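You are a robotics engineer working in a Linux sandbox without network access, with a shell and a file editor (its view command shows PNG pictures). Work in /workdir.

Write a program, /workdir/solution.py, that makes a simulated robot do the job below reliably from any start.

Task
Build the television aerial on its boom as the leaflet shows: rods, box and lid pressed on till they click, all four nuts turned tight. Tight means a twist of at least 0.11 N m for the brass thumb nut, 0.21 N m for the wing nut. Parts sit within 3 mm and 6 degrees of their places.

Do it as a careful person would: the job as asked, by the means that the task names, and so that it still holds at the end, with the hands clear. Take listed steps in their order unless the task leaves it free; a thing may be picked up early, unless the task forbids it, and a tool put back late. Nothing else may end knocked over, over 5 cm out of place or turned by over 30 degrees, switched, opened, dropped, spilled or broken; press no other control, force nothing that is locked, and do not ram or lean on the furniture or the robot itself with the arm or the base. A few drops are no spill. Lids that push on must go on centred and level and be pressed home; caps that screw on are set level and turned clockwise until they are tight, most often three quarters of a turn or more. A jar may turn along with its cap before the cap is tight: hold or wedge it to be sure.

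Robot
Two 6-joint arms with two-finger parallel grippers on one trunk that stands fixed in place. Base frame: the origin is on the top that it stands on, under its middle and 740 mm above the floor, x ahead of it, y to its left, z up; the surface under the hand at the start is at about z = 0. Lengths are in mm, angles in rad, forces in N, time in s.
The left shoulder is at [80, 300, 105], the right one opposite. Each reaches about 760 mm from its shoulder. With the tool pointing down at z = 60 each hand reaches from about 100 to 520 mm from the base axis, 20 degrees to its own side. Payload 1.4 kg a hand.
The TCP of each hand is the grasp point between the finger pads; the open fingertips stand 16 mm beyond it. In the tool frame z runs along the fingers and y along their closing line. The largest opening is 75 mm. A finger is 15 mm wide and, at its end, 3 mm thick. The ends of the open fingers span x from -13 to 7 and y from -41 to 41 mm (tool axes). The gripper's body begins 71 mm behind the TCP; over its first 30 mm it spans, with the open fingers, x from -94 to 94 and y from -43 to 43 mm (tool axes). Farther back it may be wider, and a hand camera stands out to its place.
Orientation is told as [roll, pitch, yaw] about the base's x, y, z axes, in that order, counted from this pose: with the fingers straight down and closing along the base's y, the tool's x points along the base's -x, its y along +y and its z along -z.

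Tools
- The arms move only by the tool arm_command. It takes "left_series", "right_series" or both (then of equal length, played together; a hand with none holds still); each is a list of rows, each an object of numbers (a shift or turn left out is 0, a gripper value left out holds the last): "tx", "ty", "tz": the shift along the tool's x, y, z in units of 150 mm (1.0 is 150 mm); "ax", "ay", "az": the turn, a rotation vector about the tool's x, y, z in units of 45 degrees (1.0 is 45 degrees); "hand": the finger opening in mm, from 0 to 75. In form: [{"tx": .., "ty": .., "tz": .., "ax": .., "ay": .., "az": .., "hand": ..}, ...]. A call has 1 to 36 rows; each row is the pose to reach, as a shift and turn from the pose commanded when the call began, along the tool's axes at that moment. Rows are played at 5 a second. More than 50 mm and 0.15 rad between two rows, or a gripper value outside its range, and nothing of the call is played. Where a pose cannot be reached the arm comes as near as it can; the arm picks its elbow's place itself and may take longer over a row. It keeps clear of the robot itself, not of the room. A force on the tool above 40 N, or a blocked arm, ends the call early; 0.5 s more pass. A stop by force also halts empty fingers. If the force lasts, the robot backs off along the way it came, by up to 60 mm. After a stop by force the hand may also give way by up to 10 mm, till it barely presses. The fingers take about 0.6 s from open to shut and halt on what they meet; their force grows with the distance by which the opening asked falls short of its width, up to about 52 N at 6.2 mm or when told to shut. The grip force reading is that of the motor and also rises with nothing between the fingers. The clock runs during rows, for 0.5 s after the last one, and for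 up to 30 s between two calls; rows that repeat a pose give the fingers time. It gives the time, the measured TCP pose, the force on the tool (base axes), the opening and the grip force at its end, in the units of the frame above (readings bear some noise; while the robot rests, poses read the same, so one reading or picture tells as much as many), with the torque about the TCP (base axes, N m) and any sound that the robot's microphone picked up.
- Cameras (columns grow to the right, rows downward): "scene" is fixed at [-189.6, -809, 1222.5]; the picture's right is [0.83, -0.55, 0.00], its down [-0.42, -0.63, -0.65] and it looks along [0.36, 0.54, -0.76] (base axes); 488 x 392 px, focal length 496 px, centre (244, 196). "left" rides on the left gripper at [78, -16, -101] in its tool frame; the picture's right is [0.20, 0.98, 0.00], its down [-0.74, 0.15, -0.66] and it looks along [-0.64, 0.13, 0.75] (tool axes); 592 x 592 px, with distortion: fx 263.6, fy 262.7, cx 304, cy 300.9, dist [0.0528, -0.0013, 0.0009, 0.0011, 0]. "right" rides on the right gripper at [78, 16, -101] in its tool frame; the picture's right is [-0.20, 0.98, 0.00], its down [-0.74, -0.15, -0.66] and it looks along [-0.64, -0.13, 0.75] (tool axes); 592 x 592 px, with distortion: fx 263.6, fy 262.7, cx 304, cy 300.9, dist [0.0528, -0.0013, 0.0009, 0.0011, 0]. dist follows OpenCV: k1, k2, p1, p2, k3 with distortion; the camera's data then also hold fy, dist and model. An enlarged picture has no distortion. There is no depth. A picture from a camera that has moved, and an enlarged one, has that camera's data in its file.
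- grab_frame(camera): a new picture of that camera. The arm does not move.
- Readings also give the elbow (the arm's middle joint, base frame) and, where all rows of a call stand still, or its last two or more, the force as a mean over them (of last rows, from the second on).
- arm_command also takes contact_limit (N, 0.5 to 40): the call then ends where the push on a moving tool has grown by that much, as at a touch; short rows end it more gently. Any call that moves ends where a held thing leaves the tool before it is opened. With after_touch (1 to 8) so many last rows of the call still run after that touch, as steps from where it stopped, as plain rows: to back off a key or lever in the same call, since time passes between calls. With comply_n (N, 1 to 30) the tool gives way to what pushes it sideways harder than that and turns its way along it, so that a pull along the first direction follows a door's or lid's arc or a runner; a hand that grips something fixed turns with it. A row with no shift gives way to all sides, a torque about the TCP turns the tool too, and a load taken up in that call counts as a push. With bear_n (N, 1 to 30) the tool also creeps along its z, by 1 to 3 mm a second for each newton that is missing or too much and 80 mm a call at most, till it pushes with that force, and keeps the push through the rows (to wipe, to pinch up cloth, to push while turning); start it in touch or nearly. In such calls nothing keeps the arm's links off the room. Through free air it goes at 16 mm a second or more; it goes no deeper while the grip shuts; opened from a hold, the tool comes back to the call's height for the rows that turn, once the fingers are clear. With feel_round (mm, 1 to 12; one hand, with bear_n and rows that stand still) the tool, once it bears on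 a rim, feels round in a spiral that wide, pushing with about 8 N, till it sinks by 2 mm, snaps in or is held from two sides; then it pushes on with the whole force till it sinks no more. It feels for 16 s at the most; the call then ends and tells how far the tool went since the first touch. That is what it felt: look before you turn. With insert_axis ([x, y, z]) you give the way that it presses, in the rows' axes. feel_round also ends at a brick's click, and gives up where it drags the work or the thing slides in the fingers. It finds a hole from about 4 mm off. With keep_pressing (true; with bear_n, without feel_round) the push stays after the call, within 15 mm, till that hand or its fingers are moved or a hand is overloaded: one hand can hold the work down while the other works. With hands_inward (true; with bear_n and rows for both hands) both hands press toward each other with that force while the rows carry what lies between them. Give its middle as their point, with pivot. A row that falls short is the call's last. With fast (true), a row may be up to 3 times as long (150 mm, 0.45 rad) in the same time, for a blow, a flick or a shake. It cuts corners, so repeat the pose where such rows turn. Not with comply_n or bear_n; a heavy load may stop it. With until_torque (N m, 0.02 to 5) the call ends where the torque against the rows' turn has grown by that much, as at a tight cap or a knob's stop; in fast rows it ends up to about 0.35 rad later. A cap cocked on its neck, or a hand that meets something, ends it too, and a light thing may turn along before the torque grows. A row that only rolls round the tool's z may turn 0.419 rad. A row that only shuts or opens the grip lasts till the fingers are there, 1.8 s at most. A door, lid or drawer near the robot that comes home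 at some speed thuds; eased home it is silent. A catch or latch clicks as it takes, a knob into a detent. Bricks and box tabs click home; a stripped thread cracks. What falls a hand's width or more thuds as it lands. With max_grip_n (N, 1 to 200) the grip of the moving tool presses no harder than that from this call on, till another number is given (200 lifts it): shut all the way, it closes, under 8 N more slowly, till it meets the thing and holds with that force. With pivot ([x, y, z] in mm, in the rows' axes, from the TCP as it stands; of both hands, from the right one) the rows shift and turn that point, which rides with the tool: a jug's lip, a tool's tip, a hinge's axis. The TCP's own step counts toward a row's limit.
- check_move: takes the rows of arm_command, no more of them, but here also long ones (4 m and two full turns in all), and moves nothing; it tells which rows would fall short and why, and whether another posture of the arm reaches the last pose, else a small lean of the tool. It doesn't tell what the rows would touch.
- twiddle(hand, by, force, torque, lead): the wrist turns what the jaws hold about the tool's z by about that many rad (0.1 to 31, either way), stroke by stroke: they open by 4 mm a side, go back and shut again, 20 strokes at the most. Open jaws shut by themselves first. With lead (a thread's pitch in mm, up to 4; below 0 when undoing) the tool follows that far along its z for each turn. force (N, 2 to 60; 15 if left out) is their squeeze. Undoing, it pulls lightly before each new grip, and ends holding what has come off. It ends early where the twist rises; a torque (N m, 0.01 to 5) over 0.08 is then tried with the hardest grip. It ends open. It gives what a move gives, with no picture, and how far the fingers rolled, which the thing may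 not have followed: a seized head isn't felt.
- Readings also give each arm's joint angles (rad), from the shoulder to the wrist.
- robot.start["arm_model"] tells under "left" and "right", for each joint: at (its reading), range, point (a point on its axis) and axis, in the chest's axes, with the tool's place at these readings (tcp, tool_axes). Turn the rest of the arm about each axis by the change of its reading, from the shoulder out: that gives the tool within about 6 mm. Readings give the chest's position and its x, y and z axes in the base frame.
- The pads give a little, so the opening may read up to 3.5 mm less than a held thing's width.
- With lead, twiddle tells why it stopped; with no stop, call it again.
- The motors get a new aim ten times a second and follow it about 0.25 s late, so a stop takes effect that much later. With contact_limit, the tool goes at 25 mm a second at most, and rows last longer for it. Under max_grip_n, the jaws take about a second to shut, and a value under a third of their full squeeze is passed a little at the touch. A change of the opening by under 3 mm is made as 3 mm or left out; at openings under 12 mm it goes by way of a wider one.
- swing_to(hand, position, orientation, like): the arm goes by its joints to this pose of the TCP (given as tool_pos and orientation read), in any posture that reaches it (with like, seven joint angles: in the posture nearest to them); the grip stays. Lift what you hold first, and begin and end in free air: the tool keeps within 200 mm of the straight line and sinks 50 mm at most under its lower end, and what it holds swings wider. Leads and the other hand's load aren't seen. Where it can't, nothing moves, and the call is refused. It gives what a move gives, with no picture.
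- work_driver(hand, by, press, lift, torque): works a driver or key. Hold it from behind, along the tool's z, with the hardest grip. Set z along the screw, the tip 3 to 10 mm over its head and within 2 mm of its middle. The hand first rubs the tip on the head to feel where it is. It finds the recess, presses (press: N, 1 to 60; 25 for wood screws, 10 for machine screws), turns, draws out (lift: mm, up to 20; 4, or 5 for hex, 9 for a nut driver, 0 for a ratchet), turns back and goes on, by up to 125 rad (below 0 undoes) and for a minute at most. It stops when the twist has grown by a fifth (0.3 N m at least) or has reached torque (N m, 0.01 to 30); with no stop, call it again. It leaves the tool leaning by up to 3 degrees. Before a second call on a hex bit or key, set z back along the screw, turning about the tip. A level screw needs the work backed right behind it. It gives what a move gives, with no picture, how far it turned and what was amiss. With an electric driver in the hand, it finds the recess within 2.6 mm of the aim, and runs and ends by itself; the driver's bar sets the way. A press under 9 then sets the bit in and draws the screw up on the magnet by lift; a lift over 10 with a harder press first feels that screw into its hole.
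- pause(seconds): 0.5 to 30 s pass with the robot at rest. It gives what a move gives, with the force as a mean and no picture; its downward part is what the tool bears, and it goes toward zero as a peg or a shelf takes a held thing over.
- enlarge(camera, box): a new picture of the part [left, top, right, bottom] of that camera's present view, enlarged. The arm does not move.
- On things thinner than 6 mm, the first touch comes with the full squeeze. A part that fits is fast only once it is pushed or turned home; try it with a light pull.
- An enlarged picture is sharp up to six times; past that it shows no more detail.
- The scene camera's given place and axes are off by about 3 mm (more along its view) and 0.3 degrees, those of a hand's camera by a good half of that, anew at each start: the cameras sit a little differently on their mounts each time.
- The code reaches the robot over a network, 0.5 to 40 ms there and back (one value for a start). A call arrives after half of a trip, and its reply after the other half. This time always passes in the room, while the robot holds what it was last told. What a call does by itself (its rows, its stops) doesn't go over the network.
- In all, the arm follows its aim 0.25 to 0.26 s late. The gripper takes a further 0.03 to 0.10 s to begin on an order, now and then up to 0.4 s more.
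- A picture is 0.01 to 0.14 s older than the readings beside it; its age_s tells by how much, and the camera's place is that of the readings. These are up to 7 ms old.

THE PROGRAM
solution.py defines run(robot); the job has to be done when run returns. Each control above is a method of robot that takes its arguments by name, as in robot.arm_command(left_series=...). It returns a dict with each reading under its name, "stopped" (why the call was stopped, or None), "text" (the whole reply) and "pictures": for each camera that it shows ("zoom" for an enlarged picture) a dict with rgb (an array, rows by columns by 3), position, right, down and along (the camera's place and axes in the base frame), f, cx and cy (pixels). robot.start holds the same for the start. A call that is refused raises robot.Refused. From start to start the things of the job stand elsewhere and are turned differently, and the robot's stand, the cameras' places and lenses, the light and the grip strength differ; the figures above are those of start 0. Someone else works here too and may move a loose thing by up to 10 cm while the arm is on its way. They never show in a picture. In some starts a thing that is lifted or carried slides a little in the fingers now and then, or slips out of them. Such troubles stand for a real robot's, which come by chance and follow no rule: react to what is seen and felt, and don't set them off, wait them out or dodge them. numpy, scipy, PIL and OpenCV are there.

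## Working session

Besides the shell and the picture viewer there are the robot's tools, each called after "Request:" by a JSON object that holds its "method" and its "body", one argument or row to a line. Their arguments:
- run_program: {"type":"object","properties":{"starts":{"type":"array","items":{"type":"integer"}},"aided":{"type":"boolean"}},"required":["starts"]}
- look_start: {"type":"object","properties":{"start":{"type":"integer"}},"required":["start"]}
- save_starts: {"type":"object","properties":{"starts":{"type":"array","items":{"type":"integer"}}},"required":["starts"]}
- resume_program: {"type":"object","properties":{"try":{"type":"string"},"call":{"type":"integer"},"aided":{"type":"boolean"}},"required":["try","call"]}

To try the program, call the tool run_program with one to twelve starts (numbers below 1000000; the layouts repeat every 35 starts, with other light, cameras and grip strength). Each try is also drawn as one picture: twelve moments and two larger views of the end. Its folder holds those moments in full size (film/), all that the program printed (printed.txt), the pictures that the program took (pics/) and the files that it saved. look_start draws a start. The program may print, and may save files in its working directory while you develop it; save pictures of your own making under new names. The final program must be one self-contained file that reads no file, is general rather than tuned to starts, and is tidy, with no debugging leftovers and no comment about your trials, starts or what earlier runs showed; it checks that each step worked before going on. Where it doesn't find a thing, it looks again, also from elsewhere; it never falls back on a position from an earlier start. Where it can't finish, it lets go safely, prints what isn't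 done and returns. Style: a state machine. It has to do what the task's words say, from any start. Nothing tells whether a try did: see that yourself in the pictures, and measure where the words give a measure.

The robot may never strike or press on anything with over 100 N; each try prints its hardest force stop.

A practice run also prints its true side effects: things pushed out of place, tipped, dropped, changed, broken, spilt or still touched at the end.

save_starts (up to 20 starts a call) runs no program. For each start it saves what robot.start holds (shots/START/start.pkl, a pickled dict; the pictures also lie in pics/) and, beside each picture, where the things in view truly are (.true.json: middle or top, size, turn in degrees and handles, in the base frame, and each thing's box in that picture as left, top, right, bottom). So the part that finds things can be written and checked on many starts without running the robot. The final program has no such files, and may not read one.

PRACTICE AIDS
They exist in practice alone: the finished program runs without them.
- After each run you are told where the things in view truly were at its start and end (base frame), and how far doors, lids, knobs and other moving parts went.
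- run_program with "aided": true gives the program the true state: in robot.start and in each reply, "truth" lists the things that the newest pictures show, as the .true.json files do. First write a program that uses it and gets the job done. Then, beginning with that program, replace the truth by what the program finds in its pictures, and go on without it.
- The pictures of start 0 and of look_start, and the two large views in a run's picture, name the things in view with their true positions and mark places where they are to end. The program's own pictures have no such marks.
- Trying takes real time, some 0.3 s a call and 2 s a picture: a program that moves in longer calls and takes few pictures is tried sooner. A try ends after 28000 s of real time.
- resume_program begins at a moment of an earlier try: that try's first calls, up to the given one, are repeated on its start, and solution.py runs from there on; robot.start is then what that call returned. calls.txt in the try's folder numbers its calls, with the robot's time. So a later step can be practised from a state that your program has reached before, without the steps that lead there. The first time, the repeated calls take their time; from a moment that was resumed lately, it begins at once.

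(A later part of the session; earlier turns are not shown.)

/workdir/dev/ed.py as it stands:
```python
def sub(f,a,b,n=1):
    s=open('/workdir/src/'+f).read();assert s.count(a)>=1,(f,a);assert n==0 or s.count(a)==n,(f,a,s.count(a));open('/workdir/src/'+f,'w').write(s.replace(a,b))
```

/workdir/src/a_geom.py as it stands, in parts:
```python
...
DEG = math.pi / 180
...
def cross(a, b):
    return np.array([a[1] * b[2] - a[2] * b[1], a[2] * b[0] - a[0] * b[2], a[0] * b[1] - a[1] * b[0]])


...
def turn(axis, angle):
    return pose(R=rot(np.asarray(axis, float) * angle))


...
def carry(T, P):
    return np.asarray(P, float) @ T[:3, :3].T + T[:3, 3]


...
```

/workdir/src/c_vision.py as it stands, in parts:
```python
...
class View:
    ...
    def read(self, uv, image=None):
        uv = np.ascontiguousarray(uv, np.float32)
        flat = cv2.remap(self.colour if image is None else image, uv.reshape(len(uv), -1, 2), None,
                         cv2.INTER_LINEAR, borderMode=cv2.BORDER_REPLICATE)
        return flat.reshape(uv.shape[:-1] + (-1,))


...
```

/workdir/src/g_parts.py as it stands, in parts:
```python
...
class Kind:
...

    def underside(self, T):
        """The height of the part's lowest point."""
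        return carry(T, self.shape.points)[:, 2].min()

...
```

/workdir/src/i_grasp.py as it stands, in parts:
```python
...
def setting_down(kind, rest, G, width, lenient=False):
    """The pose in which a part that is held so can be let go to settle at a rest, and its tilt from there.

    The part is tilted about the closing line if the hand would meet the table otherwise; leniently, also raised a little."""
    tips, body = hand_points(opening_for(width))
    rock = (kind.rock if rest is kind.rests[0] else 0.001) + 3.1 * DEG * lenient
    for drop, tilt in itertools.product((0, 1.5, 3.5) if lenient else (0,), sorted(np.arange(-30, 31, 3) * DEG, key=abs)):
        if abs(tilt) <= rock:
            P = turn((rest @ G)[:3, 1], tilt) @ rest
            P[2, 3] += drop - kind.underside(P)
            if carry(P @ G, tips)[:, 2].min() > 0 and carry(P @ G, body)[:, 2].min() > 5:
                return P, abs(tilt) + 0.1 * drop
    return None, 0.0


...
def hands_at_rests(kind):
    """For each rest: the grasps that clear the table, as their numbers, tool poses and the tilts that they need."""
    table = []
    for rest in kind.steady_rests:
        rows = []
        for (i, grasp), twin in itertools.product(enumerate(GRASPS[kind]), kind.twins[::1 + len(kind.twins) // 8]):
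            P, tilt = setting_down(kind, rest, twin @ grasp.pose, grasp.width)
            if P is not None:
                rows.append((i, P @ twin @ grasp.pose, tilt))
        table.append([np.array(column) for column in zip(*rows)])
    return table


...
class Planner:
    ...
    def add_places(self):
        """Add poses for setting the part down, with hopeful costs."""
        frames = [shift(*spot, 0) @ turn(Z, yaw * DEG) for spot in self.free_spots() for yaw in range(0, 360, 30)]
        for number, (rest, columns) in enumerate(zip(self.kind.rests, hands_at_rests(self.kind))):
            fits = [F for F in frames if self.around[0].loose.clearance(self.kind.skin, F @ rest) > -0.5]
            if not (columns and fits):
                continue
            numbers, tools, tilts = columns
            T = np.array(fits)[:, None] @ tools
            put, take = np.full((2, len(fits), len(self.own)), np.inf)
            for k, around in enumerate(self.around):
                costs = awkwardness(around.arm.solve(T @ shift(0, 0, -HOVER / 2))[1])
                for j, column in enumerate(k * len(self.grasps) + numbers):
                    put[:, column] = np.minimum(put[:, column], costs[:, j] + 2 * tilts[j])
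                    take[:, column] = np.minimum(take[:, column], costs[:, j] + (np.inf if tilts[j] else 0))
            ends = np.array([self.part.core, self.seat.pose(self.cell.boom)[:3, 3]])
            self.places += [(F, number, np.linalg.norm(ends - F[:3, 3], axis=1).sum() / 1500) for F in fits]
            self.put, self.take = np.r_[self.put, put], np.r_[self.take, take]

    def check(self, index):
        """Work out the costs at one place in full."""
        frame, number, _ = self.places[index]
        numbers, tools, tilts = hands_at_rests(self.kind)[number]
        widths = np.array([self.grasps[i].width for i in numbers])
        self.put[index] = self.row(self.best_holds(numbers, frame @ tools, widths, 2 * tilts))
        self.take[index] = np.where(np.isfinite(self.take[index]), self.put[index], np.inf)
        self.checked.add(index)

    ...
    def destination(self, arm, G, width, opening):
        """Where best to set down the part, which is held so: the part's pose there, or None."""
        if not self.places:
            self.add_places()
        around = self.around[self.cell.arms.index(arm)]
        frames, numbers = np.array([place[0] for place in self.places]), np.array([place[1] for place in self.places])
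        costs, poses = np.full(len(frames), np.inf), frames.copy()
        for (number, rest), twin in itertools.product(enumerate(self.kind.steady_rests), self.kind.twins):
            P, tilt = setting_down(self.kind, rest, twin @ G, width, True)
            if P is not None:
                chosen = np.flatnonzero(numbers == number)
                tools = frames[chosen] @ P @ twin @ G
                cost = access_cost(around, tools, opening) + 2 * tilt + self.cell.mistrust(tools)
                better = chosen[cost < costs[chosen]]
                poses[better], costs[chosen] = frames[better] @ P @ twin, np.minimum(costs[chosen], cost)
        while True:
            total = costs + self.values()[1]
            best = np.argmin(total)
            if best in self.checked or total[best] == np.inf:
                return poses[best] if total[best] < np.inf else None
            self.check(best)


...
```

```bash
cd /workdir && cat src/h_cell.py; cat dev/t74.py; cat dev/t47.py
```

```text
# ---------------------------------------------------------------------------
# The work place: both arms, what is known of the room, and where to look from
# ---------------------------------------------------------------------------

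SIGHT_LINE = unit([-0.2, 0.0, 1.0])          # tool axes: the middle of what the hand leaves free of its picture


class Cell:
    """One arm works at a time, while the other is parked."""

    def __init__(self, robot):
        self.robot = robot
        self.arms = [Arm(robot, "left"), Arm(robot, "right")]
        self.boom = self.leaflet = self.active = None
        self.parts, self.surveyed = [], False
        self.looks = []                       # what has been looked at, and from where
        self.failed_holds = []                # tool poses at which a part could not be taken or set down
        self._maps = {}

    def loose(self):
        return [part for part in self.parts if not part.held and not part.mounted]

    def missing(self, kind):
        """Of how many parts of a kind it is not known where they are."""
        return kind.count - sum(part.kind is kind for part in self.parts)

    def doubtful(self):
        return [part for part in self.loose() if part.score < 0.6 or self.missing(part.kind) < 0]

    def forget(self, part):
        if part in self.parts:
            self.parts.remove(part)

    def mistrust(self, tools):
        """The cost of these tool poses for being near to ones that have not worked."""
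        return sum(0.7 * (np.linalg.norm((tools - T)[:, :3] * (30, 30, 30, 1), axis=(1, 2)) < 20) for T in self.failed_holds)

    def lying_at(self, seat):
        """The loose parts that would be hard to get at once this seat is filled."""
        cover = Heights(solids_of(seat.kind.shape, seat.pose(self.boom)), 22)
        return [part for part in self.loose() if part.kind is not UNKNOWN
                and cover.above(part.core * (1, 1, 0) + circle((0, 0, 0), Z, part.kind.spread)).min() < 0]

    def obstacles(self, arm, without=None):
        things = [(part.kind.shape, part.pose) for part in self.parts if part is not without and not part.held]
        key = (arm.side, self.surveyed, self.boom.tobytes(), b"".join(T.tobytes() for _, T in things))
        if key not in self._maps:
            if len(self._maps) > 5:
                del self._maps[next(iter(self._maps))]
            solids = [points for shape, T in things for points in solids_of(shape, T)]
            if not self.surveyed:
                solids += [carry(self.boom, slab(*WORK_AREA, 42)), carry(self.boom, slab((-30, 30), (170, 300), 88))]
            self._maps[key] = Obstacles(arm, solids + furniture(self.boom, self.leaflet))
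        return self._maps[key]

    def park_both(self):
        """From the start, before anything is known: up first, then out to the side."""
        for arm in self.arms:
            arm.anchor()
            arm.follow(joint_path(arm, [arm.q, np.r_[arm.q[0], PARKED[1:]], PARKED], 36), free=True)

    def park(self):
        if self.active:
            self.travel(self.active, PARKED)
            self.active = None

    def travel(self, arm, goal, load=None, hand=None):
        """Take an arm through free air to a posture, with the points that it carries or with a new opening."""
        if self.active is not arm:
            self.park()
            self.active = arm
        for _ in range(3):
            arm.anchor()
            stopped = arm.follow(self.obstacles(arm).way_to(goal, max(arm.opening, hand or 0), load), free=True, hand=hand)
            if stopped:
                raise Trouble(f"the {arm.side} arm was stopped on its way: {stopped}")
            if arm.aim_known:
                return

    def viewpoints(self, arm, target, distance, rolls=(-1.6, -0.8, 0, 0.8, 1.6), leans=np.arange(-0.4, 1.0, 0.13),
                   side_leans=(-0.6, -0.3, 0, 0.3, 0.6)):
        """Postures from which the camera sees the target, each with the slant of its line of sight."""
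        heading = math.atan2(*(target - arm.base)[1::-1])
        R = np.array([tool_axes(heading, *angles) for angles in itertools.product(leans, rolls, side_leans)])
        rays = R @ SIGHT_LINE
        T = np.tile(np.eye(4), (len(R), 1, 1))
        T[:, :3, :3], T[:, :3, 3] = R, target - distance * rays - R @ arm.mount[:3, 3]
        q, margin = arm.solve(T)
        q, T, rays = q[margin > 0.05], T[margin > 0.05], rays[margin > 0.05]
        around = self.obstacles(arm)
        open_line = around.tight.above(target - np.arange(90, distance, 15)[:, None, None] * rays).min(0) > 0
        good = open_line & (around.far_clearance(q, T, 75) > 20)
        return q[good], np.arccos(-rays[good, 2])

    def face(self, target, distances):
        """Bring a camera to look at the target, from another side than before."""
        best, unlike = None, [place for seen, place in self.looks if norm(seen - target) < 60][-3:]
        for arm, distance in itertools.product(self.arms, distances):
            q, slant = self.viewpoints(arm, target, distance)
            if len(q):
                cost = slant + 0.08 * np.abs(q - arm.q).sum(1) + 0.15 * (arm is not self.active) + distance / 500
                rays = arm.pose_at(q)[:, :3, :3] @ SIGHT_LINE
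                for place in unlike:
                    cost += np.maximum(0, 0.6 - np.linalg.norm(rays - unit(target - place), axis=1)) * 3
                if best is None or cost.min() < best[0]:
                    best = cost.min(), arm, q[np.argmin(cost)]
        if best is None:
            raise NoWay("no camera can be brought to look there")
        _, arm, goal = best
        self.looks.append((target, carry(arm.pose_at(goal), arm.mount[:3, 3])))
        self.travel(arm, goal, hand=75)
        return arm

    def calibrate(self):
        """Look at the boom from postures that differ as much as they can, until the errors are known."""
        calibration = Calibration(self.arms, self.boom)
        for y in (240, -240, 160):
            arm = self.face(carry(self.boom, (0, y, 25)), (320, 370))
            if calibration.slide_along(arm, arm.look()):
                break
        for arm in self.arms:
            choices = np.vstack([self.viewpoints(arm, carry(self.boom, (0, y, 25)), distance, (-1.7, -0.8, 0, 0.8, 1.7),
                                                 np.arange(-0.3, 0.7, 0.15), (-0.4, 0, 0.4))[0]
                                 for y in (-230, -80, 80, 230) for distance in (215, 260)])
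            choices = choices[np.linspace(0, len(choices) - 1, 150).astype(int)]
            found, mounted = 0, False
            for _ in range(20):
                gains = []
                for q in choices:
                    A, noise = calibration.slopes(arm, q)
                    seen = np.linalg.inv(trust(0.3, (0.05, 0.4, 0.05)))
                    gains.append(np.linalg.slogdet(np.eye(6) + A @ calibration.covariance @ A.T @ np.linalg.inv(noise + seen))[1])
                goal, choices = choices[np.argmax(gains)], np.delete(choices, np.argmax(gains), 0)
                try:
                    self.travel(arm, goal)
                except NoWay:
                    continue
                mounted = mounted or mount_camera(arm)
                found += calibration.sight(arm, arm.look())
                self.boom = calibration.boom
                if found >= 8:
                    break
            else:
                raise Trouble(f"the {arm.side} camera does not find the boom")
        return calibration

    def tiles(self):
        """Middles of the squares in which the table is searched."""
        (near, far), (right, left) = WORK_AREA
        tiles = []
        for k, y in enumerate(np.linspace(left - 100, right + 100, 6)):
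            for x in np.linspace(near + 110, far - 110, 4)[::(-1) ** k]:
                middle = carry(self.boom, (x, y, 0))
                behind, beside, _ = carry(inv(self.leaflet), middle)
                if behind < 0 or abs(beside) > 160:
                    tiles.append(middle)
        return tiles

    def scan(self, place, distances=(300, 360, 430), half=130):
        """Look at a square of the table, if a camera can be brought there."""
        middle = place * (1, 1, 0)
        try:
            arm = self.face(middle, distances)
        except NoWay:
            return
        self.notice(arm, arm.look(middle + slab((-half, half), (-half, half), 0), 1.0))

    def look_again(self, part):
        """Find out anew what a thing is, from close by."""
        if part in self.parts:
            part.score = part.detail = 0.0
            self.scan(part.core, (200, 250, 320, 400), 85)

    def blockers(self, arm, without=None):
        """What may hide a thing from this arm's camera."""
        things = [(part.kind.shape, part.pose) for part in self.parts if part is not without and part.kind is not UNKNOWN
                  and (part.held or part.mounted)]
        return [(gripper(round(arm.opening)), arm.pose), (BOOM, self.boom), (STEP, self.boom)] + things

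    def assembly(self, without=None):
        """The boom with the parts that are on it, as one shape; and the nuts, whose turn is not known so well."""
        parts = [part for part in self.parts if part.mounted and part is not without]
        nuts = [part for part in parts if part.kind in (WING_NUT, THUMB_NUT)]
        items = [displaced(item, (inv(self.boom) @ part.pose)[:3, 3]) for part in parts if part not in nuts
                 for item in part.kind.shape.items]
        return Shape(*BOOM.items, *items), nuts

    def hidden_pixels(self, arm, view):
        """The pixels that show the robot or the leaflet."""
        lumps = [np.r_[circle((0, 0, 0), Z, 52), circle((-20, 0, 110), Z, 52)],
                 np.r_[circle((-20, 0, 110), Z, 35), circle((-150, 0, 400), Z, 45)]]
        for each in self.arms:
            x, y, _ = each.base
            places = np.r_[[each.base], each.chain(each.q)[1][1:4]]
            lumps += [slab((x - 42, x + 42), (y - 105, y + 105), 3)]
            lumps += [np.vstack([circle(a + (b - a) * t, axis, 48, 8) for axis in (X, Y, Z)])
                      for a, b in zip(places, places[1:]) for t in np.linspace(0, 1, 7)]
        lumps = [points for points in lumps if carry(inv(view.pose), points)[:, 2].min() > 20]
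        lumps += solids_of(gripper(round(arm.opening)), arm.pose)
        lumps += solids_of(LEAFLET, self.leaflet) + [carry(self.leaflet, slab((0, 190), (-215, 215), 0))]
        return cv2.dilate(view.cover(lumps), disc(view.f[0] / 55))

    def floor(self, place):
        """The height of what a part lies on at this place: the table or the dipole's step."""
        return 6.0 if STEP.distance(carry(inv(self.boom), [(*place[:2], 3)]))[0] < 2 else 0.0

    def notice(self, arm, view, without=None):
        """Bring what is known of the loose parts up to date with a view."""
        hidden = self.hidden_pixels(arm, view)
        room = cv2.distanceTransform(np.pad(1 - hidden, 1), cv2.DIST_L2, 3)[1:-1, 1:-1]
        blockers = self.blockers(arm)

        def detail_at(point, clear_mm):
            C = carry(inv(view.pose), point)
            u, v = np.clip(np.rint(view.pixels(C)), 0, view.size - 1).astype(int)
            detail, steep = view.f[0] / max(C[2], 1), view.pose[2, 3] - point[2] > 0.4 * norm(C)
            return detail if steep and C[2] > 40 and detail > 0.85 and room[v, u] > clear_mm * detail else 0.0

        for part in [part for part in self.loose() if part is not without]:
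            detail = detail_at(part.core, 14)
            if detail and part.kind is UNKNOWN:
                self.parts.remove(part)
            elif detail > 0.5 * part.detail:
                found = fit_lying(part.kind, part.pose, view, blockers, self.floor(part.core), 3.5, askew=0.55)
                if found.score < 0.55 and found.seen > 50 or part.score < 0.6 and detail > part.detail:
                    self.parts.remove(part)
                elif found.seen > 50 and detail > 0.8 * part.detail:
                    part.pose, part.detail = found.pose, detail
        fixed = solids_of(BOOM, self.boom) + [s for p in self.parts if p.held or p.mounted for s in solids_of(p.kind.shape, p.pose)]
        (near, far), (right, left) = WORK_AREA
        fixed, wooden = (cv2.dilate(view.cover(solids), disc(view.f[0] / 100)) for solids in (fixed, solids_of(STEP, self.boom)))
        for spot in find_spots(view, hidden | fixed, wooden):
            x, y, _ = carry(inv(self.boom), spot.place)
            known = view.cover([s for part in self.parts for s in solids_of(part.kind.shape, part.pose)])
            detail = detail_at(spot.place, 12)
            if (not detail or not (near - 40 < x < far - 20 and right < y < left) or spot.thickness > 70
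                    or cv2.dilate(known, disc(4 * detail))[spot.middle[1], spot.middle[0]]):
                continue
            kinds = {kind: 1.0 if self.missing(kind) > 0 else 0.88 for kind in KINDS if kind.colour == spot.colour
                     and sum(part.kind is kind and (part.held or part.mounted) for part in self.parts) < kind.count}
            best = recognise(view, spot, kinds, blockers, self.floor(spot.place))
            if best and best.score > 0.5:
                self.admit(best, detail)
            elif not self.floor(spot.place) and spot.thickness > 11:
                self.admit(Part(UNKNOWN, shift(*spot.place[:2], 0)), detail)

    def admit(self, part, detail):
        """Add a part that has been found, in place of older entries that cannot be true as well."""
        part.detail = detail
        if part.kind is not UNKNOWN:
            for other in self.loose():
                if part.kind.shape.distance(carry(inv(part.pose), other.core)[None])[0] < 5:
                    self.parts.remove(other)
        self.parts.append(part)


from t32 import *
# every kind x every rest: chain cost at handy places
cell=layout(0);base=[p for p in cell.parts];S=seats()
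for k in KINDS:
    if len(sys.argv)>1 and k.name not in sys.argv[1:]: continue
    i=next(i for i,s in enumerate(S) if s.kind is k)
    for n,rest in enumerate(k.rests):
        out=[]
        for xy,yaw in(((480,330),0),((480,330),60),((480,330),130),((190,20),200),((190,20),290)):
            cell.parts=[Part(s.kind,s.pose(cell.boom),mounted=True) for s in S[:i]]
            p=Part(k,shift(*xy,0)@turn(Z,yaw*DEG)@rest);cell.parts.append(p)
            out.append(Planner(cell,p,S[i]).first_hold()[0])
        print(k.name,n,'*'*(n>=len(k.steady_rests)),-rest[2,:3].round(2),np.round(out,1),flush=True)
from t32 import *
for s in map(int,sys.argv[1:]):
    cell=layout(s);out=[];t0=time.time()
    for S in seats():
        k=S.kind;seat=S.pose(cell.boom)
        ps=[p for p in cell.parts if p.kind is k and not p.mounted]
        if not ps: cell.parts.append(Part(k,seat,mounted=True));continue
        p=min(ps,key=lambda p:norm(p.core-seat[:3,3]))
        ly=cell.lying_at(S)
        if ly: print(s,k.name,'lying at seat:',[(x.kind.name,x.core.round()) for x in ly])
        for it in range(4):
            t=time.time();c,h=Planner(cell,p,S).first_hold()
            if c<=5.5:
                if it: print('    then cost %.1f'%c)
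                break
            t1=time.time();h,way=find_pull(cell,p)
            print(s,k.name,p.core.round(),'r%d'%min(norm(p.core[:2]-a.base[:2]) for a in cell.arms),'cost %.1f'%c,'pull',None if h is None else (way.round(),h.tool[:3,3].round(),h.tool[:3,2].round(2),round(h.cost,2)),'t %.1f %.1f'%(t1-t,time.time()-t1),flush=True)
            if h is None: break
            p.pose=pose(way)@p.pose
        p.pose=seat;p.mounted=True
```

```bash
cd /workdir && cat src/d_arm.py; cat src/b_shapes.py | sed -n 1,151p
```

```text
# ---------------------------------------------------------------------------
# An arm: its kinematics, the errors of its readings, and moving it in spite of friction
# ---------------------------------------------------------------------------

LINKS = np.array([(0, 0, 0), (20, 0, 105), (0, 0, 264), (-60, 0, 245), (0, 0, 74), (0, 0, 0)], float)
WRIST_TO_TCP = np.array([44.0, 0.0, 166.4])
HAND_CORNERS = np.array([(100, 0, -104), (90, -35, -104), (-5, 50, -62), (-5, -50, -62), (0, 38, 0), (0, -38, 0)])
STIFFNESS = np.array([80, 80, 80, 10, 10, 10.0])                    # N m / rad
PLAY = np.array([2.6, 0.5, 0.3, 1.0, 1.6, 0.7]) * 1e-3              # rad, between a motor and its link
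JUMP = 5e-3                                                         # rad, of a joint that breaks loose
# Errors of the readings: six joint zeros (rad), the base's place (mm), and four joints' sag (rad / N m).
ERROR_MEAN = np.r_[np.zeros(9), np.array([0.04, 0.0, 0.40, 0.35]) * DEG]
ERROR_SPREAD = np.r_[np.array([1, 1, 1, 2.5, 2.5, 2.5]) * DEG, 5, 5, 4, np.array([0.025, 0.04, 0.15, 0.3]) * DEG]


class Trouble(Exception):
    """A step has not gone as planned."""


class NoWay(Trouble):
    """A move could not be planned, so nothing has moved."""


def turns_about(axis, angles):
    """Rotation matrices about the x, y or z axis (0, 1 or 2)."""
    i, j = (axis + 1) % 3, (axis + 2) % 3
    R = np.zeros(np.shape(angles) + (3, 3))
    R[..., axis, axis] = 1
    R[..., i, i] = R[..., j, j] = np.cos(angles)
    R[..., j, i] = np.sin(angles)
    R[..., i, j] = -np.sin(angles)
    return R


class Kinematics:
    """All methods take one posture or pose, or a stack of them."""

    def __init__(self, model, chest):
        joints = [0, 1, 3, 4, 5, 6]
        self.base = np.r_[np.add(model["point"][0], chest)[:2], 0.0]
        self.mirror = math.copysign(1, self.base[1])
        self.limits = np.array(model["range"])[joints].T
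        self.signs = np.array([-self.mirror, 1, 1, 1, -self.mirror, -self.mirror])
        self.errors = ERROR_MEAN.copy()

    def chain(self, q):
        """The tool's pose as the robot reckons it, and each joint's place and axis."""
        angles = (q - np.array([0, 0, 0, 0, math.pi / 2, 0])) * self.signs
        R, p, places, axes = np.eye(3), self.base + np.zeros(q.shape[:-1] + (3,)), [], []
        for i, axis in enumerate((2, 1, 1, 1, 0, 2)):
            p = p + R @ LINKS[i]
            R = R @ turns_about(axis, angles[..., i])
            places.append(p)
            axes.append(R[..., axis] * self.signs[i])
        T = np.zeros(q.shape[:-1] + (4, 4))
        T[..., :3, :3], T[..., :3, 3], T[..., 3, 3] = R, p + R @ WRIST_TO_TCP, 1
        return T, np.stack(places, -2), np.stack(axes, -2)

    def roll(self, q):
        """How far the hand is turned clockwise about its z."""
        return q[..., 5] * self.signs[5]

    def jacobian(self, q):
        T, places, axes = self.chain(q)
        return np.concatenate([np.cross(axes, T[..., None, :3, 3] - places), axes], -1).swapaxes(-1, -2)

    def own_clearance(self, q):
        """How far the hand and its camera are from the arm's own foot, shoulder and upper arm."""
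        T, places, _ = self.chain(q)
        P = carry_all(T, HAND_CORNERS * (1, self.mirror, 1))
        foot = np.linalg.norm(np.maximum(np.abs(P - self.base) - (35, 100, 52), 0), axis=-1) - 24
        P, upper = P - places[..., 1:2, :], (places[..., 2:3, :] - places[..., 1:2, :]) / LINKS[2, 2]
        across = P - upper * np.maximum(np.sum(P * upper, -1, keepdims=True), 0)
        return np.min([foot, np.linalg.norm(P, axis=-1) - 65, np.linalg.norm(across, axis=-1) - 37], axis=(0, -1))

    def strain(self, q, force):
        """How far beyond the posture the joints have to aim for the tool to push with this force (N)."""
        return np.sum(self.jacobian(q)[..., :3, :] * np.asarray(force)[..., None], -2) / 1000 / STIFFNESS

    def weight_torques(self, q):
        """Torques (N m) of the arm's own weight on its four middle joints."""
        T, places, axes = self.chain(q)
        ends = np.concatenate([places[..., 2:, :], T[..., None, :3, 3]], -2)
        middles, masses = (places[..., 1:, :] + ends) / 2, np.array([1.2, 1.0, 0.4, 0.4, 0.7])
        moments = [np.einsum("k,...kj->...j", masses[i:], middles[..., i:, :] - places[..., i + 1, None, :])
                   for i in range(4)]
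        return np.sum(np.cross(np.stack(moments, -2), -9.81e-3 * Z) * axes[..., 1:5, :], -1)

    def bend(self, q):
        """True joint angles less the read ones."""
        bend = self.errors[:6] + np.zeros_like(q)
        bend[..., 1:5] += self.errors[9:] * self.weight_torques(q)
        return bend

    def pose_at(self, q):
        """The tool's true pose at these readings."""
        T = self.chain(q + self.bend(q))[0]
        T[..., :3, 3] += self.errors[6:9]
        return T

    def error_slopes(self, q):
        """The tool's nudge for a unit of each error."""
        J = self.jacobian(q + self.bend(q))
        return np.c_[J, np.eye(6, 3), J[:, 1:5] * self.weight_torques(q)]

    def solve(self, T):
        """The readings at which the tool truly has this pose, and their margin to the joints' ends (rad)."""
        R = T[..., :3, :3]
        x, y, z = np.moveaxis(T[..., :3, 3] - R @ WRIST_TO_TCP - self.base - self.errors[6:9], -1, 0)
        azimuth = np.arctan2(y, x)
        R = turns_about(2, -azimuth) @ R
        pitch = np.arctan2(R[..., 0, 2], R[..., 2, 2]) % (2 * math.pi)
        out = np.hypot(x, y) - LINKS[4, 2] * np.sin(pitch) - LINKS[1, 0]
        up = z - LINKS[4, 2] * np.cos(pitch) - LINKS[1, 2]
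        upper, fore = norm(LINKS[2]), norm(LINKS[3])
        stretch = (out ** 2 + up ** 2 - upper ** 2 - fore ** 2) / (2 * upper * fore)
        fold = np.arccos(np.clip(stretch, -1, 1))
        shoulder = np.arctan2(out, up) - np.arctan2(fore * np.sin(fold), upper + fore * np.cos(fold))
        elbow = fold - math.atan2(LINKS[3, 0], LINKS[3, 2])
        q = np.stack([azimuth, shoulder, elbow, pitch - shoulder - elbow, -np.arcsin(np.clip(R[..., 1, 2], -1, 1)),
                      np.arctan2(R[..., 1, 0], R[..., 1, 1])], -1) * self.signs
        q[..., 4] += math.pi / 2
        q -= self.bend(q - self.bend(q))
        margin = np.minimum(q - self.limits[0], self.limits[1] - q).min(-1)
        return q, np.minimum(margin, np.minimum(1.5 * (0.985 - stretch), shoulder + 0.75))


def line_between(A, B, step_mm=30.0, step_rad=0.1):
    """Poses along the straight way from A to B, without A."""
    d = gap(A, B)
    n = max(1, math.ceil(max(norm(d[:3]) / step_mm, norm(d[3:]) / step_rad)))
    return np.array([nudge(A, d * k / n) for k in range(1, n + 1)])


class Arm(Kinematics):
    """The motors stop short of their aim by their friction, so each row leads its goal by that much."""

    def __init__(self, robot, side):
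        super().__init__(robot.start["arm_model"][side], robot.start["chest position"])
        self.robot, self.side = robot, side
        self.mount = CAMERA[side]
        self.friction = np.array([4.5, 13, 11, 12, 11, 9]) * 1e-3
        self.droop = np.zeros(6)
        self.slack = np.zeros(6)              # on which side of its play each link is, -1 to 1
        self.motors, self.heard = None, ""
        self.note(robot.start)
        self.aim, self.aim_known = self.motors.copy(), False
        self.hand = self.opening

    def note(self, reply):
        """Take over the readings of a reply."""
        motors = np.array(reply[self.side + "_joint angles"])[[0, 1, 3, 4, 5, 6]]
        if self.motors is not None:
            self.slack = np.clip(self.slack + (motors - self.motors) / PLAY, -1, 1)
        self.motors, self.q = motors, motors - PLAY * self.slack
        self.pose = self.pose_at(self.q)
        self.opening = reply[self.side + "_finger_gap"]
        self.force = np.array(reply.get(self.side + "_mean force", reply[self.side + "_contact_force"]))
        self.reply = reply

    def call(self, tool, **arguments):
        try:
            reply = getattr(self.robot, tool)(**arguments)
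        except self.robot.Refused as refusal:
            raise Trouble(f"{tool} was refused: {refusal}") from refusal
        self.heard += str(reply.get("heard") or "")
        if self.side + "_joint angles" in reply:
            self.note(reply)
        return reply

    def send(self, aims, hand=None, **options):
        """Play these joint aims as rows.  Returns why the robot stopped early, or None."""
        for first in range(0, len(aims), 36):
            chunk = np.array(aims[first:first + 36])
            rows = []
            for T in inv(self.chain(self.aim)[0]) @ self.chain(chunk)[0]:
                numbers = np.r_[T[:3, 3] / 150, rotvec(T[:3, :3]) / (45 * DEG)]
                rows.append(dict(zip(("tx", "ty", "tz", "ax", "ay", "az"), numbers.tolist())))
            if hand is not None:
                rows[0]["hand"] = self.hand = float(hand)
            reply = self.call("arm_command", **{self.side + "_series": rows}, **options)
            stopped = reply["stopped"] or next((key for key in reply if "out of reach" in key), None)
            self.aim = chunk[-1]
            if stopped:
                self.aim, self.aim_known = self.motors.copy(), False
                return stopped
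        return None

    def anchor(self):
        """Give the robot an absolute aim where the arm is now, since the errors of rows add up.  Only for free air."""
        aim = np.clip(self.motors - self.droop, self.limits[0] + 0.02, self.limits[1] - 0.02)
        T = self.chain(aim)[0]
        with contextlib.suppress(Trouble):
            reply = self.call("swing_to", hand=self.side, position=T[:3, 3].tolist(), like=np.insert(aim, 2, 0).tolist(),
                              orientation=Rotation.from_matrix(T[:3, :3] @ DOWN).as_euler("xyz").tolist())
            self.aim, self.aim_known = aim, not reply["stopped"]

    def follow(self, path, push=(0, 0, 0), free=False, **options):
        """Go through these postures.  push gives a force (N) to bear with, for all rows or for each."""
        path = np.atleast_2d(path)
        loads = self.strain(path, push)
        held, way, aims = self.q.copy(), np.zeros(6), []
        for q, load in zip(path, loads):
            moves = np.abs(q - held) > 2e-3
            way[moves], held[moves] = np.sign(q - held)[moves], q[moves]
            aims.append(held + way * (self.friction + PLAY) + load - self.droop)
        rest = aims[-1] - way * self.friction
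        before, rows = self.aim, []
        for aim in aims + [aims[-1], rest]:
            aim = np.clip(aim, self.limits[0] + 0.003, self.limits[1] - 0.003)
            distance, angle = apart(*self.chain(np.array([before, aim]))[0])
            n = 1 + int(max(distance / 44, angle / 0.13))
            rows += [before + (aim - before) * k / n for k in range(1, n + 1)]
            before = aim
        start = self.q
        stopped = self.send(rows, **options)
        if free and self.aim_known:
            miss = self.q - path[-1]
            if np.abs(miss).max() > 0.035:
                self.aim_known = False
            else:
                far = np.abs(path[-1] - (path[-3] if len(path) > 2 else start)) > 0.01
                self.friction = np.clip(self.friction - 0.15 * far * way * miss, 0.002, 0.04)
                self.droop += 0.15 * far * miss
        return stopped

    def glide(self, T, step_mm=30.0, step_rad=0.1, **options):
        """Take the tool to a pose along a straight line."""
        path, margin = self.solve(line_between(self.pose, T, step_mm, step_rad))
        if margin.min() < -0.03:
            raise NoWay("a pose is out of reach")
        return self.follow(path, **options)

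    def withdraw(self, way):
        """Take the hand away by a shift, or by as much of it as the arm can."""
        path, margin = self.solve(line_between(self.pose, pose(way) @ self.pose, 12))
        able = np.cumprod(margin > -0.03) > 0
        if able.any():
            self.follow(path[able])

    def inch(self, steps):
        """Turn single joints by a little.  They stick and then jump, so each is led more and more until it has gone."""
        way = np.sign(steps) * (np.abs(steps) > JUMP / 2)
        goal = self.q + steps
        for lead in (0.5, 0.7, 0.9, 1.1, 1.3, 1.6, 2.0, None):
            going = (way * (goal - self.q) > JUMP / 2) & (lead is not None)
            aim = np.where(going, goal + way * (PLAY + (lead or 0) * self.friction), self.motors) - self.droop
            stopped = way.any() and self.send([np.where(way != 0, aim, self.aim)])
            if stopped or not going.any():
                return stopped

    def settle(self, T, within=1.2):
        """Correct what is left between the TCP and a place close by: by the wrist, and by one more joint for the depth."""
        for _ in range(3):
            miss, J = gap(self.pose, T)[:3], self.jacobian(self.q)[:3]
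            deep = max((1, 2), key=lambda joint: abs(J[:, joint] @ self.pose[:3, 2]))
            joints = [3, 4] + [deep] * bool(abs(miss @ self.pose[:3, 2]) > within)
            steps = np.zeros(6)
            steps[joints] = np.linalg.lstsq(J[:, joints], miss, rcond=None)[0]
            if norm(miss) < within or np.abs(steps).max() < JUMP / 2 or self.inch(steps):
                return

    def press(self, T):
        """Bear down at this pose harder and harder, until something snaps home.  Returns whether it has."""
        q = self.solve(T)[0]
        for force in range(9, 40, 3):
            if self.follow([q, q], push=-force * Z) or "snap" in self.heard:
                break
        self.follow([q, q], push=np.outer((force / 2 * self.aim_known, 0), -Z))
        return "snap" in self.heard

    def grip(self, opening, **options):
        """Open or shut the fingers, and give them time to get there."""
        self.send([self.aim] * 4, hand=opening, **options)

    def look(self, points=None, border=1.15):
        """A picture of the hand's camera; enlarged round these points, if any are given."""
        box_px = None if points is None else self.frame_round(points, border)
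        if box_px is None:
            view = View(self.call("grab_frame", camera=self.side)["pictures"][self.side])
        else:
            view = View(self.call("enlarge", camera=self.side, box=box_px)["pictures"]["zoom"])
        view.pose = self.pose @ self.mount
        view.height_doubt = self.height_doubt
        return view

    @property
    def height_doubt(self):
        """By how much the hand's height may be misjudged: the farther the arm is stretched, the more."""
        return max(1.3, (norm((self.pose[:3, 3] - self.base)[:2]) - 280) / 75)

    def frame_round(self, points, border):
        """The square part of the picture that holds these points, or None if that is most of it."""
        uv = self.lens.pixels(carry(inv(self.pose @ self.mount), points))
        low, high = np.clip(uv.min(0), 0, self.lens.size), np.clip(uv.max(0), 0, self.lens.size)
        side = max(border * (high - low).max(), self.lens.size[0] / 6)
        if side > 0.75 * self.lens.size[0]:
            return None
        corner = np.clip((low + high - side) / 2, 0, self.lens.size - side)
        return [int(v) for v in (*corner, *(corner + side))]

    def lens(self):
        return View(self.robot.start["pictures"][self.side])


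# ---------------------------------------------------------------------------
# The gripper, in the tool's frame
# ---------------------------------------------------------------------------

TIP = 15.0                                   # the fingertips, along the tool's z
CAMERA = {"left": pose((77.8, -16.1, -101.4), rot(np.array([-34.36, -27.96, 74.72]) * DEG)),
          "right": pose((77.8, 16.1, -101.4), rot(np.array([-29.5, -36.25, 96.8]) * DEG))}


def finger_pieces(opening):
    pieces = []
    for s in (1, -1):
        def section(z, xs, ys):
            return [(x, s * (opening / 2 + y), z) for x in xs for y in ys]

        pieces += [Piece(section(14.8, (5.5, -5.1), (0, 2.7)) + section(7.3, (6.1,), (0, 4))
                         + section(1.2, (-17.3,), (0,)) + section(-12.1, (5.9, -29.3), (0.8, 7.3)),
                         "black", creases=False),
                   Piece(section(-11.1, (5.9, -28.6), (0.8, 6.9)) + section(-51.2, (5.7, -64.8), (3.2, 23.9)),
                         "black", creases=False)]
    return pieces


@functools.lru_cache(200)
def fingers(opening):
    """The two fingers, with only the edges that stand out against what lies behind them."""
    shape = Shape(*finger_pieces(opening))
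    za, zb = shape.edges[:, 2], shape.edges[:, 5]
    keep = (np.abs(za - zb) > 0.01) | (za > 0)
    shape.edges, shape.tones = shape.edges[keep], shape.tones[keep]
    return shape


@functools.lru_cache(200)
def gripper(opening):
    """All of the hand that its camera can see."""
    half = opening / 2 + 26
    return Shape(*finger_pieces(opening), box((-95, 8), (-half, half), (-74, -63), "black"),
                 box((-90, 8), (-46, 46), (-92, -72), "black"), tube((-44, 0, -90), (-44, 0, -200), 31, "black"),
                 *[box((-68, 7), (s * (opening / 2 + 3), s * half), (-64, -50), "black") for s in (1, -1)])


@functools.lru_cache(200)
def hand_points(opening):
    """Points on the fingers, and on the rest of the hand with its camera and wrist."""
    rest = Shape(*gripper(opening).pieces[4:], tube((-44, 0, -125), (78, 0, -104), 8, "black"),
                 box((63, 93), (-31, 31), (-116, -86), "black"), box((-120, -10), (-35, 35), (-200, -135), "black"))
    return fingers(opening).skin(4), rest.skin(14)


# ---------------------------------------------------------------------------
# The boom and the parts.  The boom's frame lies on the table under its middle, with y toward the
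# clamp studs; each part's frame has the same axes once the part is in its place.
# ---------------------------------------------------------------------------

BOOM_TOP, STUD_TOP = 31.0, 75.0
STUDS = (262.0, 210.0)
REFLECTOR_HOLE, BOX_HOLE = 170.0, 91.0
ROD_HOLES = tuple(39.0 - 43.0 * k for k in range(8))
TERMINALS = (22.0, -22.0)
GLEAM = 1.5                                  # radius of the part of a bright tube that stands out against the wood


def boom_items(slender=0.5):
    """The boom in its cradle; the long edges, which tell nothing along the boom, count for less."""
    items = [weighted(slender, box((-7.5, 7.5), (-278.2, 278.2), (16, BOOM_TOP), "metal")),
             weighted(0.6 * slender, box((-23.6, 23.6), (-288.7, 288.7), (0, 7.4), "wood"))]
    for s in (1, -1):
        items.append(box((-14.6, 14.6), (s * 278.2, s * 288), (6, 25.5), "wood"))
        items += [box((s * 7.8, s * 19.8), (y - 6, y + 6), (6, 27.8), "wood") for y in (236, -25.4, -240.2)]
    for y in STUDS:
        items += [tube((0, y, 30), (0, y, 74), 2.7, "metal", ends=False),
                  tube((0, y, 74), (0, y, STUD_TOP), 2.7, "metal", end_radius=1.7)]
    return items + [hole((0, y, BOOM_TOP), Z, 2.2, 4) for y in (REFLECTOR_HOLE, BOX_HOLE, *ROD_HOLES)]


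def clip(half, tone, outside=12.0, top=0.0):
    """The two legs that go astride the boom, and the peg between them."""
    legs = [prism([(s * 7.8, top), (s * outside, top), (s * outside, -11), (s * 9.3, -11), (s * 7.8, -8)], 1, (-half, half), tone)
            for s in (1, -1)]
    return [*legs, tube((0, 0, 1), (0, 0, -4.9), 2.4, tone, ends=False), tube((0, 0, -4.9), (0, 0, -6), 2.4, tone, end_radius=1.2)]


def rod_shape(half, tone):
    items = [box((-11.75, 11.75), (-7.8, 7.8), (0, 16), tone, 1.45), *clip(7.9, tone, 11.8, 1.4)]
    for s in (1, -1):
        items += [weighted(0.2, tube((s * 11, 0, 4.6), (s * (half - 2.9), 0, 4.6), GLEAM, "metal", ends=False)),
                  weighted(1.5, tube((s * (half - 2.9), 0, 4.6), (s * (half + 2.9), 0, 4.6), 3.1, tone))]
    return Shape(*items)


def block_shape():
    items = []
    for s in (1, -1):
        items += [tube((0, s * 26, 0), (0, s * 26, 22), 10, "black"), hole((0, s * 26, 22), Z, 3.4),
                  prism([(0, 0), (s * 21, 0), (s * 21, 20), (s * 14, 20), (0, 7)], 0, (-9, 9), "black")]
    return Shape(*items)


def strap_shape():
    items = [prism([(-8, 16), (8, 16), (6.5, 12), (-6.5, 12)], 0, (-9, 9), "steel")]
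    for s in (1, -1):
        items += [tube((0, s * 26, 0), (0, s * 26, 4), 10, "steel"), hole((0, s * 26, 4), Z, 3.4),
                  prism([(s * 8, 16), (s * 6.5, 12), (s * 17, 0.3), (s * 19, 4)], 0, (-9, 9), "steel")]
    return Shape(*items)


def wing_nut_shape():
    wings = [prism([(s * 4.5, 2.5), (s * 15, 13), (s * 15, 22), (s * 9, 22), (s * 4.7, 11)], 1, (-1.5, 1.5), "steel")
             for s in (1, -1)]
    return Shape(tube((0, 0, 0), (0, 0, 9), 6, "steel"), hole((0, 0, 0), -Z, 4), hole((0, 0, 9), Z, 3), *wings)


def thumb_nut_shape():
    return Shape(tube((0, 0, 0), (0, 0, 17), 7.1, "brass"), hole((0, 0, 17), Z, 2.05), hole((0, 0, 0), -Z, 3))


def base_shape():
    items = [box((-38.4, 38.4), (-21.3, 21.3), (0, 3), "yellow", 0.7), box((-34.8, 34.8), (-17.8, 17.8), (0.5, 9), "yellow", 2)]
    for x in TERMINALS:
        items += [tube((x, 0, 8), (x, 0, 26), 1.8, "brass", ends=False), tube((x, 0, 26), (x, 0, 27), 1.8, "brass", end_radius=1.1)]
    return Shape(*items, *clip(15, "yellow"))


def dipole_shape():
    items = [box((-11.8, 11.8), (-6.9, 6.9), (0, 28), "black", 1.8)]
    for s in (1, -1):
        bend = [(s * (82.5 + 17.7 * math.sin(a)), 17.7 * (math.cos(a) - 1), 11.5) for a in np.linspace(0, math.pi, 8)]
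        path = [(s * 11, 0, 11.5), *bend, (s * 28, -35.4, 11.5)]
        items += [weighted(0.3, tube(a, b, GLEAM, "metal", ends=False)) for a, b in zip(path, path[1:])]
        items += [tube((s * 22, -35.4, 8.6), (s * 22, -35.4, 13.4), 6.8, "metal"), hole((s * 22, -35.4, 13.4), Z, 2.1)]
    return Shape(*items)


def board_shape():
    return Shape(box((-29, 29), (-11, 11), (0, 1.6), "green"), box((-6, 6), (-7.2, 7.2), (0.6, 13), "black", 2.8),
                 *[hole((x, 0, 1.6), Z, 2.5) for x in TERMINALS])


def lid_shape():
    mouth = np.array([(x, y, 0) for x, y in ((-36, -19), (36, -19), (36, 19), (-36, 19))])
    notches = [Rim(np.array([(s * 38.5, y, z) for y, z in ((-4.9, 0), (-4.9, 11.6), (4.9, 11.6), (4.9, 0))]), s * X) for s in (1, -1)]
    return Shape(box((-38.5, 38.5), (-21.4, 21.4), (0, 33.6), "yellow"), box((-38.5, 38.5), (-21.4, 21.4), (33, 35), "yellow", 0.8),
                 Rim(mouth, -Z), *notches)


BOOM = Shape(*boom_items())
STEP = Shape(box((-15, 65), (315, 377), (0, 6), "wood"), box((-15, 65), (315, 338), (5, 14), "wood"))
LEAFLET = Shape(prism([(0, 0), (3, 0), (145, 265), (142, 265)], 1, (-212, 212), "white"))
```

```bash
cd /workdir && export OMP_NUM_THREADS=1 OPENBLAS_NUM_THREADS=1 && python - <<'E'
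exec(open('dev/ed.py').read())
sub('src/g_parts.py','''    def underside(self, T):''','''    def leeway(self, rest, axis):
        """How far the part can be tilted from a rest about this axis and still fall back, with some room to spare."""
        P, balance = carry(rest, self.shape.points), carry(rest, self.balance)
        return 0.7 * math.atan2(((P[P[:, 2] < 0.15] - balance) @ cross(axis, Z)).max(), balance[2])

    def underside(self, T):''')
sub('src/i_grasp.py','''    """The pose in which a part that is held so can be let go to settle at a rest, and its tilt from there.
''','''    """The pose in which a part that is held so can be let go to settle at a rest, and the risk of that.
''')
sub('src/i_grasp.py','''    for drop, tilt in itertools.product((0, 1.5, 3.5) if lenient else (0,), sorted(np.arange(-30, 31, 3) * DEG, key=abs)):
        if abs(tilt) <= rock:
            P = turn((rest @ G)[:3, 1], tilt) @ rest
            P[2, 3] += drop - kind.underside(P)
            if carry(P @ G, tips)[:, 2].min() > 0 and carry(P @ G, body)[:, 2].min() > 5:
                return P, abs(tilt) + 0.1 * drop
    return None, 0.0
''','''    axis, tilts = (rest @ G)[:3, 1], sorted(np.arange(-45, 46, 3) * DEG, key=abs)
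    least, most = -kind.leeway(rest, -axis) - 3.1 * DEG * lenient, kind.leeway(rest, axis) + 3.1 * DEG * lenient
    for bold, drop, tilt in itertools.product((False, True), (0, 1.5, 3.5) if lenient else (0,), tilts):
        if (abs(tilt) > rock and least < tilt < most) if bold else abs(tilt) <= rock:
            P = turn(axis, tilt) @ rest
            P[2, 3] += drop - kind.underside(P)
            if carry(P @ G, tips)[:, 2].min() > 0 and carry(P @ G, body)[:, 2].min() > 5:
                return P, 2 * (abs(tilt) + 0.1 * drop + bold)
    return None, 0.0
''')
sub('src/i_grasp.py','''as their numbers, tool poses and the tilts that they need."""''','''as their numbers, tool poses and the risks of letting go."""''')
sub('src/i_grasp.py','''            P, tilt = setting_down(kind, rest, twin @ grasp.pose, grasp.width)
            if P is not None:
                rows.append((i, P @ twin @ grasp.pose, tilt))''','''            P, risk = setting_down(kind, rest, twin @ grasp.pose, grasp.width)
            if P is not None:
                rows.append((i, P @ twin @ grasp.pose, risk))''')
sub('src/i_grasp.py','''            numbers, tools, tilts = columns''','''            numbers, tools, risks = columns''')
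sub('src/i_grasp.py','''costs[:, j] + 2 * tilts[j])''','''costs[:, j] + risks[j])''')
sub('src/i_grasp.py','''(np.inf if tilts[j] else 0)''','''(np.inf if risks[j] else 0)''')
sub('src/i_grasp.py','''        numbers, tools, tilts = hands_at_rests''','''        numbers, tools, risks = hands_at_rests''')
sub('src/i_grasp.py','''widths, 2 * tilts))''','''widths, risks))''')
sub('src/i_grasp.py','''            P, tilt = setting_down(self.kind, rest, twin @ G, width, True)''','''            P, risk = setting_down(self.kind, rest, twin @ G, width, True)''')
sub('src/i_grasp.py','''opening) + 2 * tilt + self''','''opening) + risk + self''')
E
cat dev/t32.py | head -30; cd dev; time python t74.py
```

```text
import time;t=time.time()
from env import *
print(time.time()-t)
class R: pass
rng=np.random.default_rng(int(os.environ.get('SEED',0)))
OFF={BLOCK:90,STRAP:90,WING_NUT:0}
def layout(s):
    th={}
    for f in glob.glob(f'/workdir/shots/{s}/pics/*.true.json'):
        d=json.load(open(f))
        for t in (d if isinstance(d,list) else d['things']): th[t['name'],tuple(t['centre'])]=t
    rb=R();rb.start=pickle.load(open(f"/workdir/shots/{s}/start.pkl",'rb'))
    cell=Cell(rb);cell.surveyed=True;sv=View(rb.start['pictures']['scene'])
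    x,y,_=boom_stripe([sv],np.arange(150,520,2.0),np.arange(-900,900,4.0))
    cell.boom=shift(330,round(y/20)*20,0);cell.leaflet=shift(585,scan_table(LEAFLET,sv,(520,650),(-550,550),6)[0][1,3],0)
    for t in th.values():
        k=NAMES.get(t['name'])
        if k:
            rest=k.rests[1] if t['tilt']>45 else k.rests[0]
            cell.parts.append(Part(k,shift(*t['centre'][:2],0)@turn(Z,(t['yaw']+OFF.get(k,90)+180*rng.integers(2))*DEG)@rest))
    return cell
if __name__=='__main__':
  for s in map(int,sys.argv[1:]):
    cell=layout(s);out=[];t0=time.time()
    for S in seats():
        k=S.kind;seat=S.pose(cell.boom)
        ps=[p for p in cell.parts if p.kind is k and not p.mounted]
        if not ps: cell.parts.append(Part(k,seat,mounted=True));continue
        p=min(ps,key=lambda p:norm(p.core-seat[:3,3]));t=time.time()
        pl=Planner(cell,p,S);h=pl.first_hold();c,_,places=pl.chain(pl.row({cell.arms.index(h.arm)*len(pl.grasps)+pl.grasps.index(h.grasp):h})+pl.own) if h else (np.inf,0,0)
0.8015613555908203
clamp block 0  [-0. -0. -1.] [0. 0. 0. 0. 0.]
clamp block 1  [-1. -0. -0.] [5.8 3.8 6.6 5.6 5.6]
clamp block 2  [-0. -0.  1.] [inf inf inf inf inf]
strap 0  [-0. -0. -1.] [0.  0.1 0.1 0.  0. ]
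strap 1  [ 1.   -0.    0.09] [inf inf inf inf inf]
strap 2  [-0. -0.  1.] [inf inf inf inf inf]
wing nut 0  [-0. -0. -1.] [0.  0.3 0.3 0.  0. ]
wing nut 1  [-0.   -0.94  0.33] [2.8 4.6 4.6 4.4 4.4]
wing nut 2  [-0. -0.  1.] [inf inf inf inf inf]
wing nut 3 * [ 0.26 -0.97  0.  ] [2.7 5.4 3.9 2.6 3.4]
wing nut 4 * [-0.26 -0.97  0.  ] [2.1 4.  5.4 2.2 5.2]
box base 0  [-0. -0. -1.] [0.1 0.1 0.1 0.  0. ]
box base 1  [-0.   -0.88 -0.48] [2.6 5.2 5.2 2.3 4.7]
box base 2  [-0.85 -0.    0.53] [9.9 9.9 8.  9.  7.1]
box base 3  [-0.   -0.75  0.66] [5.5 7.8 7.8 4.7 7.1]
dipole 0  [-0.   -0.23 -0.97] [0.2 0.5 0.5 0.2 0. ]
dipole 1  [-0.  1. -0.] [inf inf inf inf inf]
dipole 2  [-0.   -0.37  0.93] [inf inf inf inf inf]
dipole 3 * [-0. -0. -1.] [0.2 0.1 1.  0.  0. ]
board 0  [-0. -0. -1.] [0.2 0.  0.  0.  0. ]
board 1  [-0.    0.92  0.39] [inf inf inf inf inf]
board 2  [-0. -0.  1.] [inf inf inf inf inf]
thumb nut 0  [-0. -0. -1.] [0. 0. 0. 0. 0.]
thumb nut 1  [-0.99 -0.16 -0.  ] [5.2 3.6 inf inf 3.6]
thumb nut 2  [-0. -0.  1.] [inf inf inf inf inf]
lid 0  [-0. -0. -1.] [1.9 0.4 0.4 0.  0. ]
lid 1  [-1. -0. -0.] [3.8 2.  3.8 2.3 1.8]
lid 2  [-0. -1. -0.] [inf 4.1 4.  3.9 3.5]
lid 3  [-0. -0.  1.] [6.1 4.4 4.2 5.3 4.1]
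reflector 0  [-0. -0. -1.] [0.2 0.1 0.1 0.  0. ]
reflector 1  [-0.  1. -0.] [3.7 2.1 3.7 1.8 3.8]
reflector 2  [-0. -0.  1.] [5.7 5.7 inf 5.2 6.9]
rod 0  [-0. -0. -1.] [0.2 0.1 0.1 0.  0. ]
rod 1  [-0.  1. -0.] [3.8 2.2 3.9 1.6 3.7]
rod 2  [-0. -0.  1.] [5.9 5.9 inf 5.2 6.9]Traceback (most recent call last):
  File "<stdin>", line 2, in <module>
  File "<string>", line 2, in sub
FileNotFoundError: [Errno 2] No such file or directory: '/workdir/src/src/g_parts.py'

real	1m25.751s
user	1m24.418s
sys	0m1.216s
```

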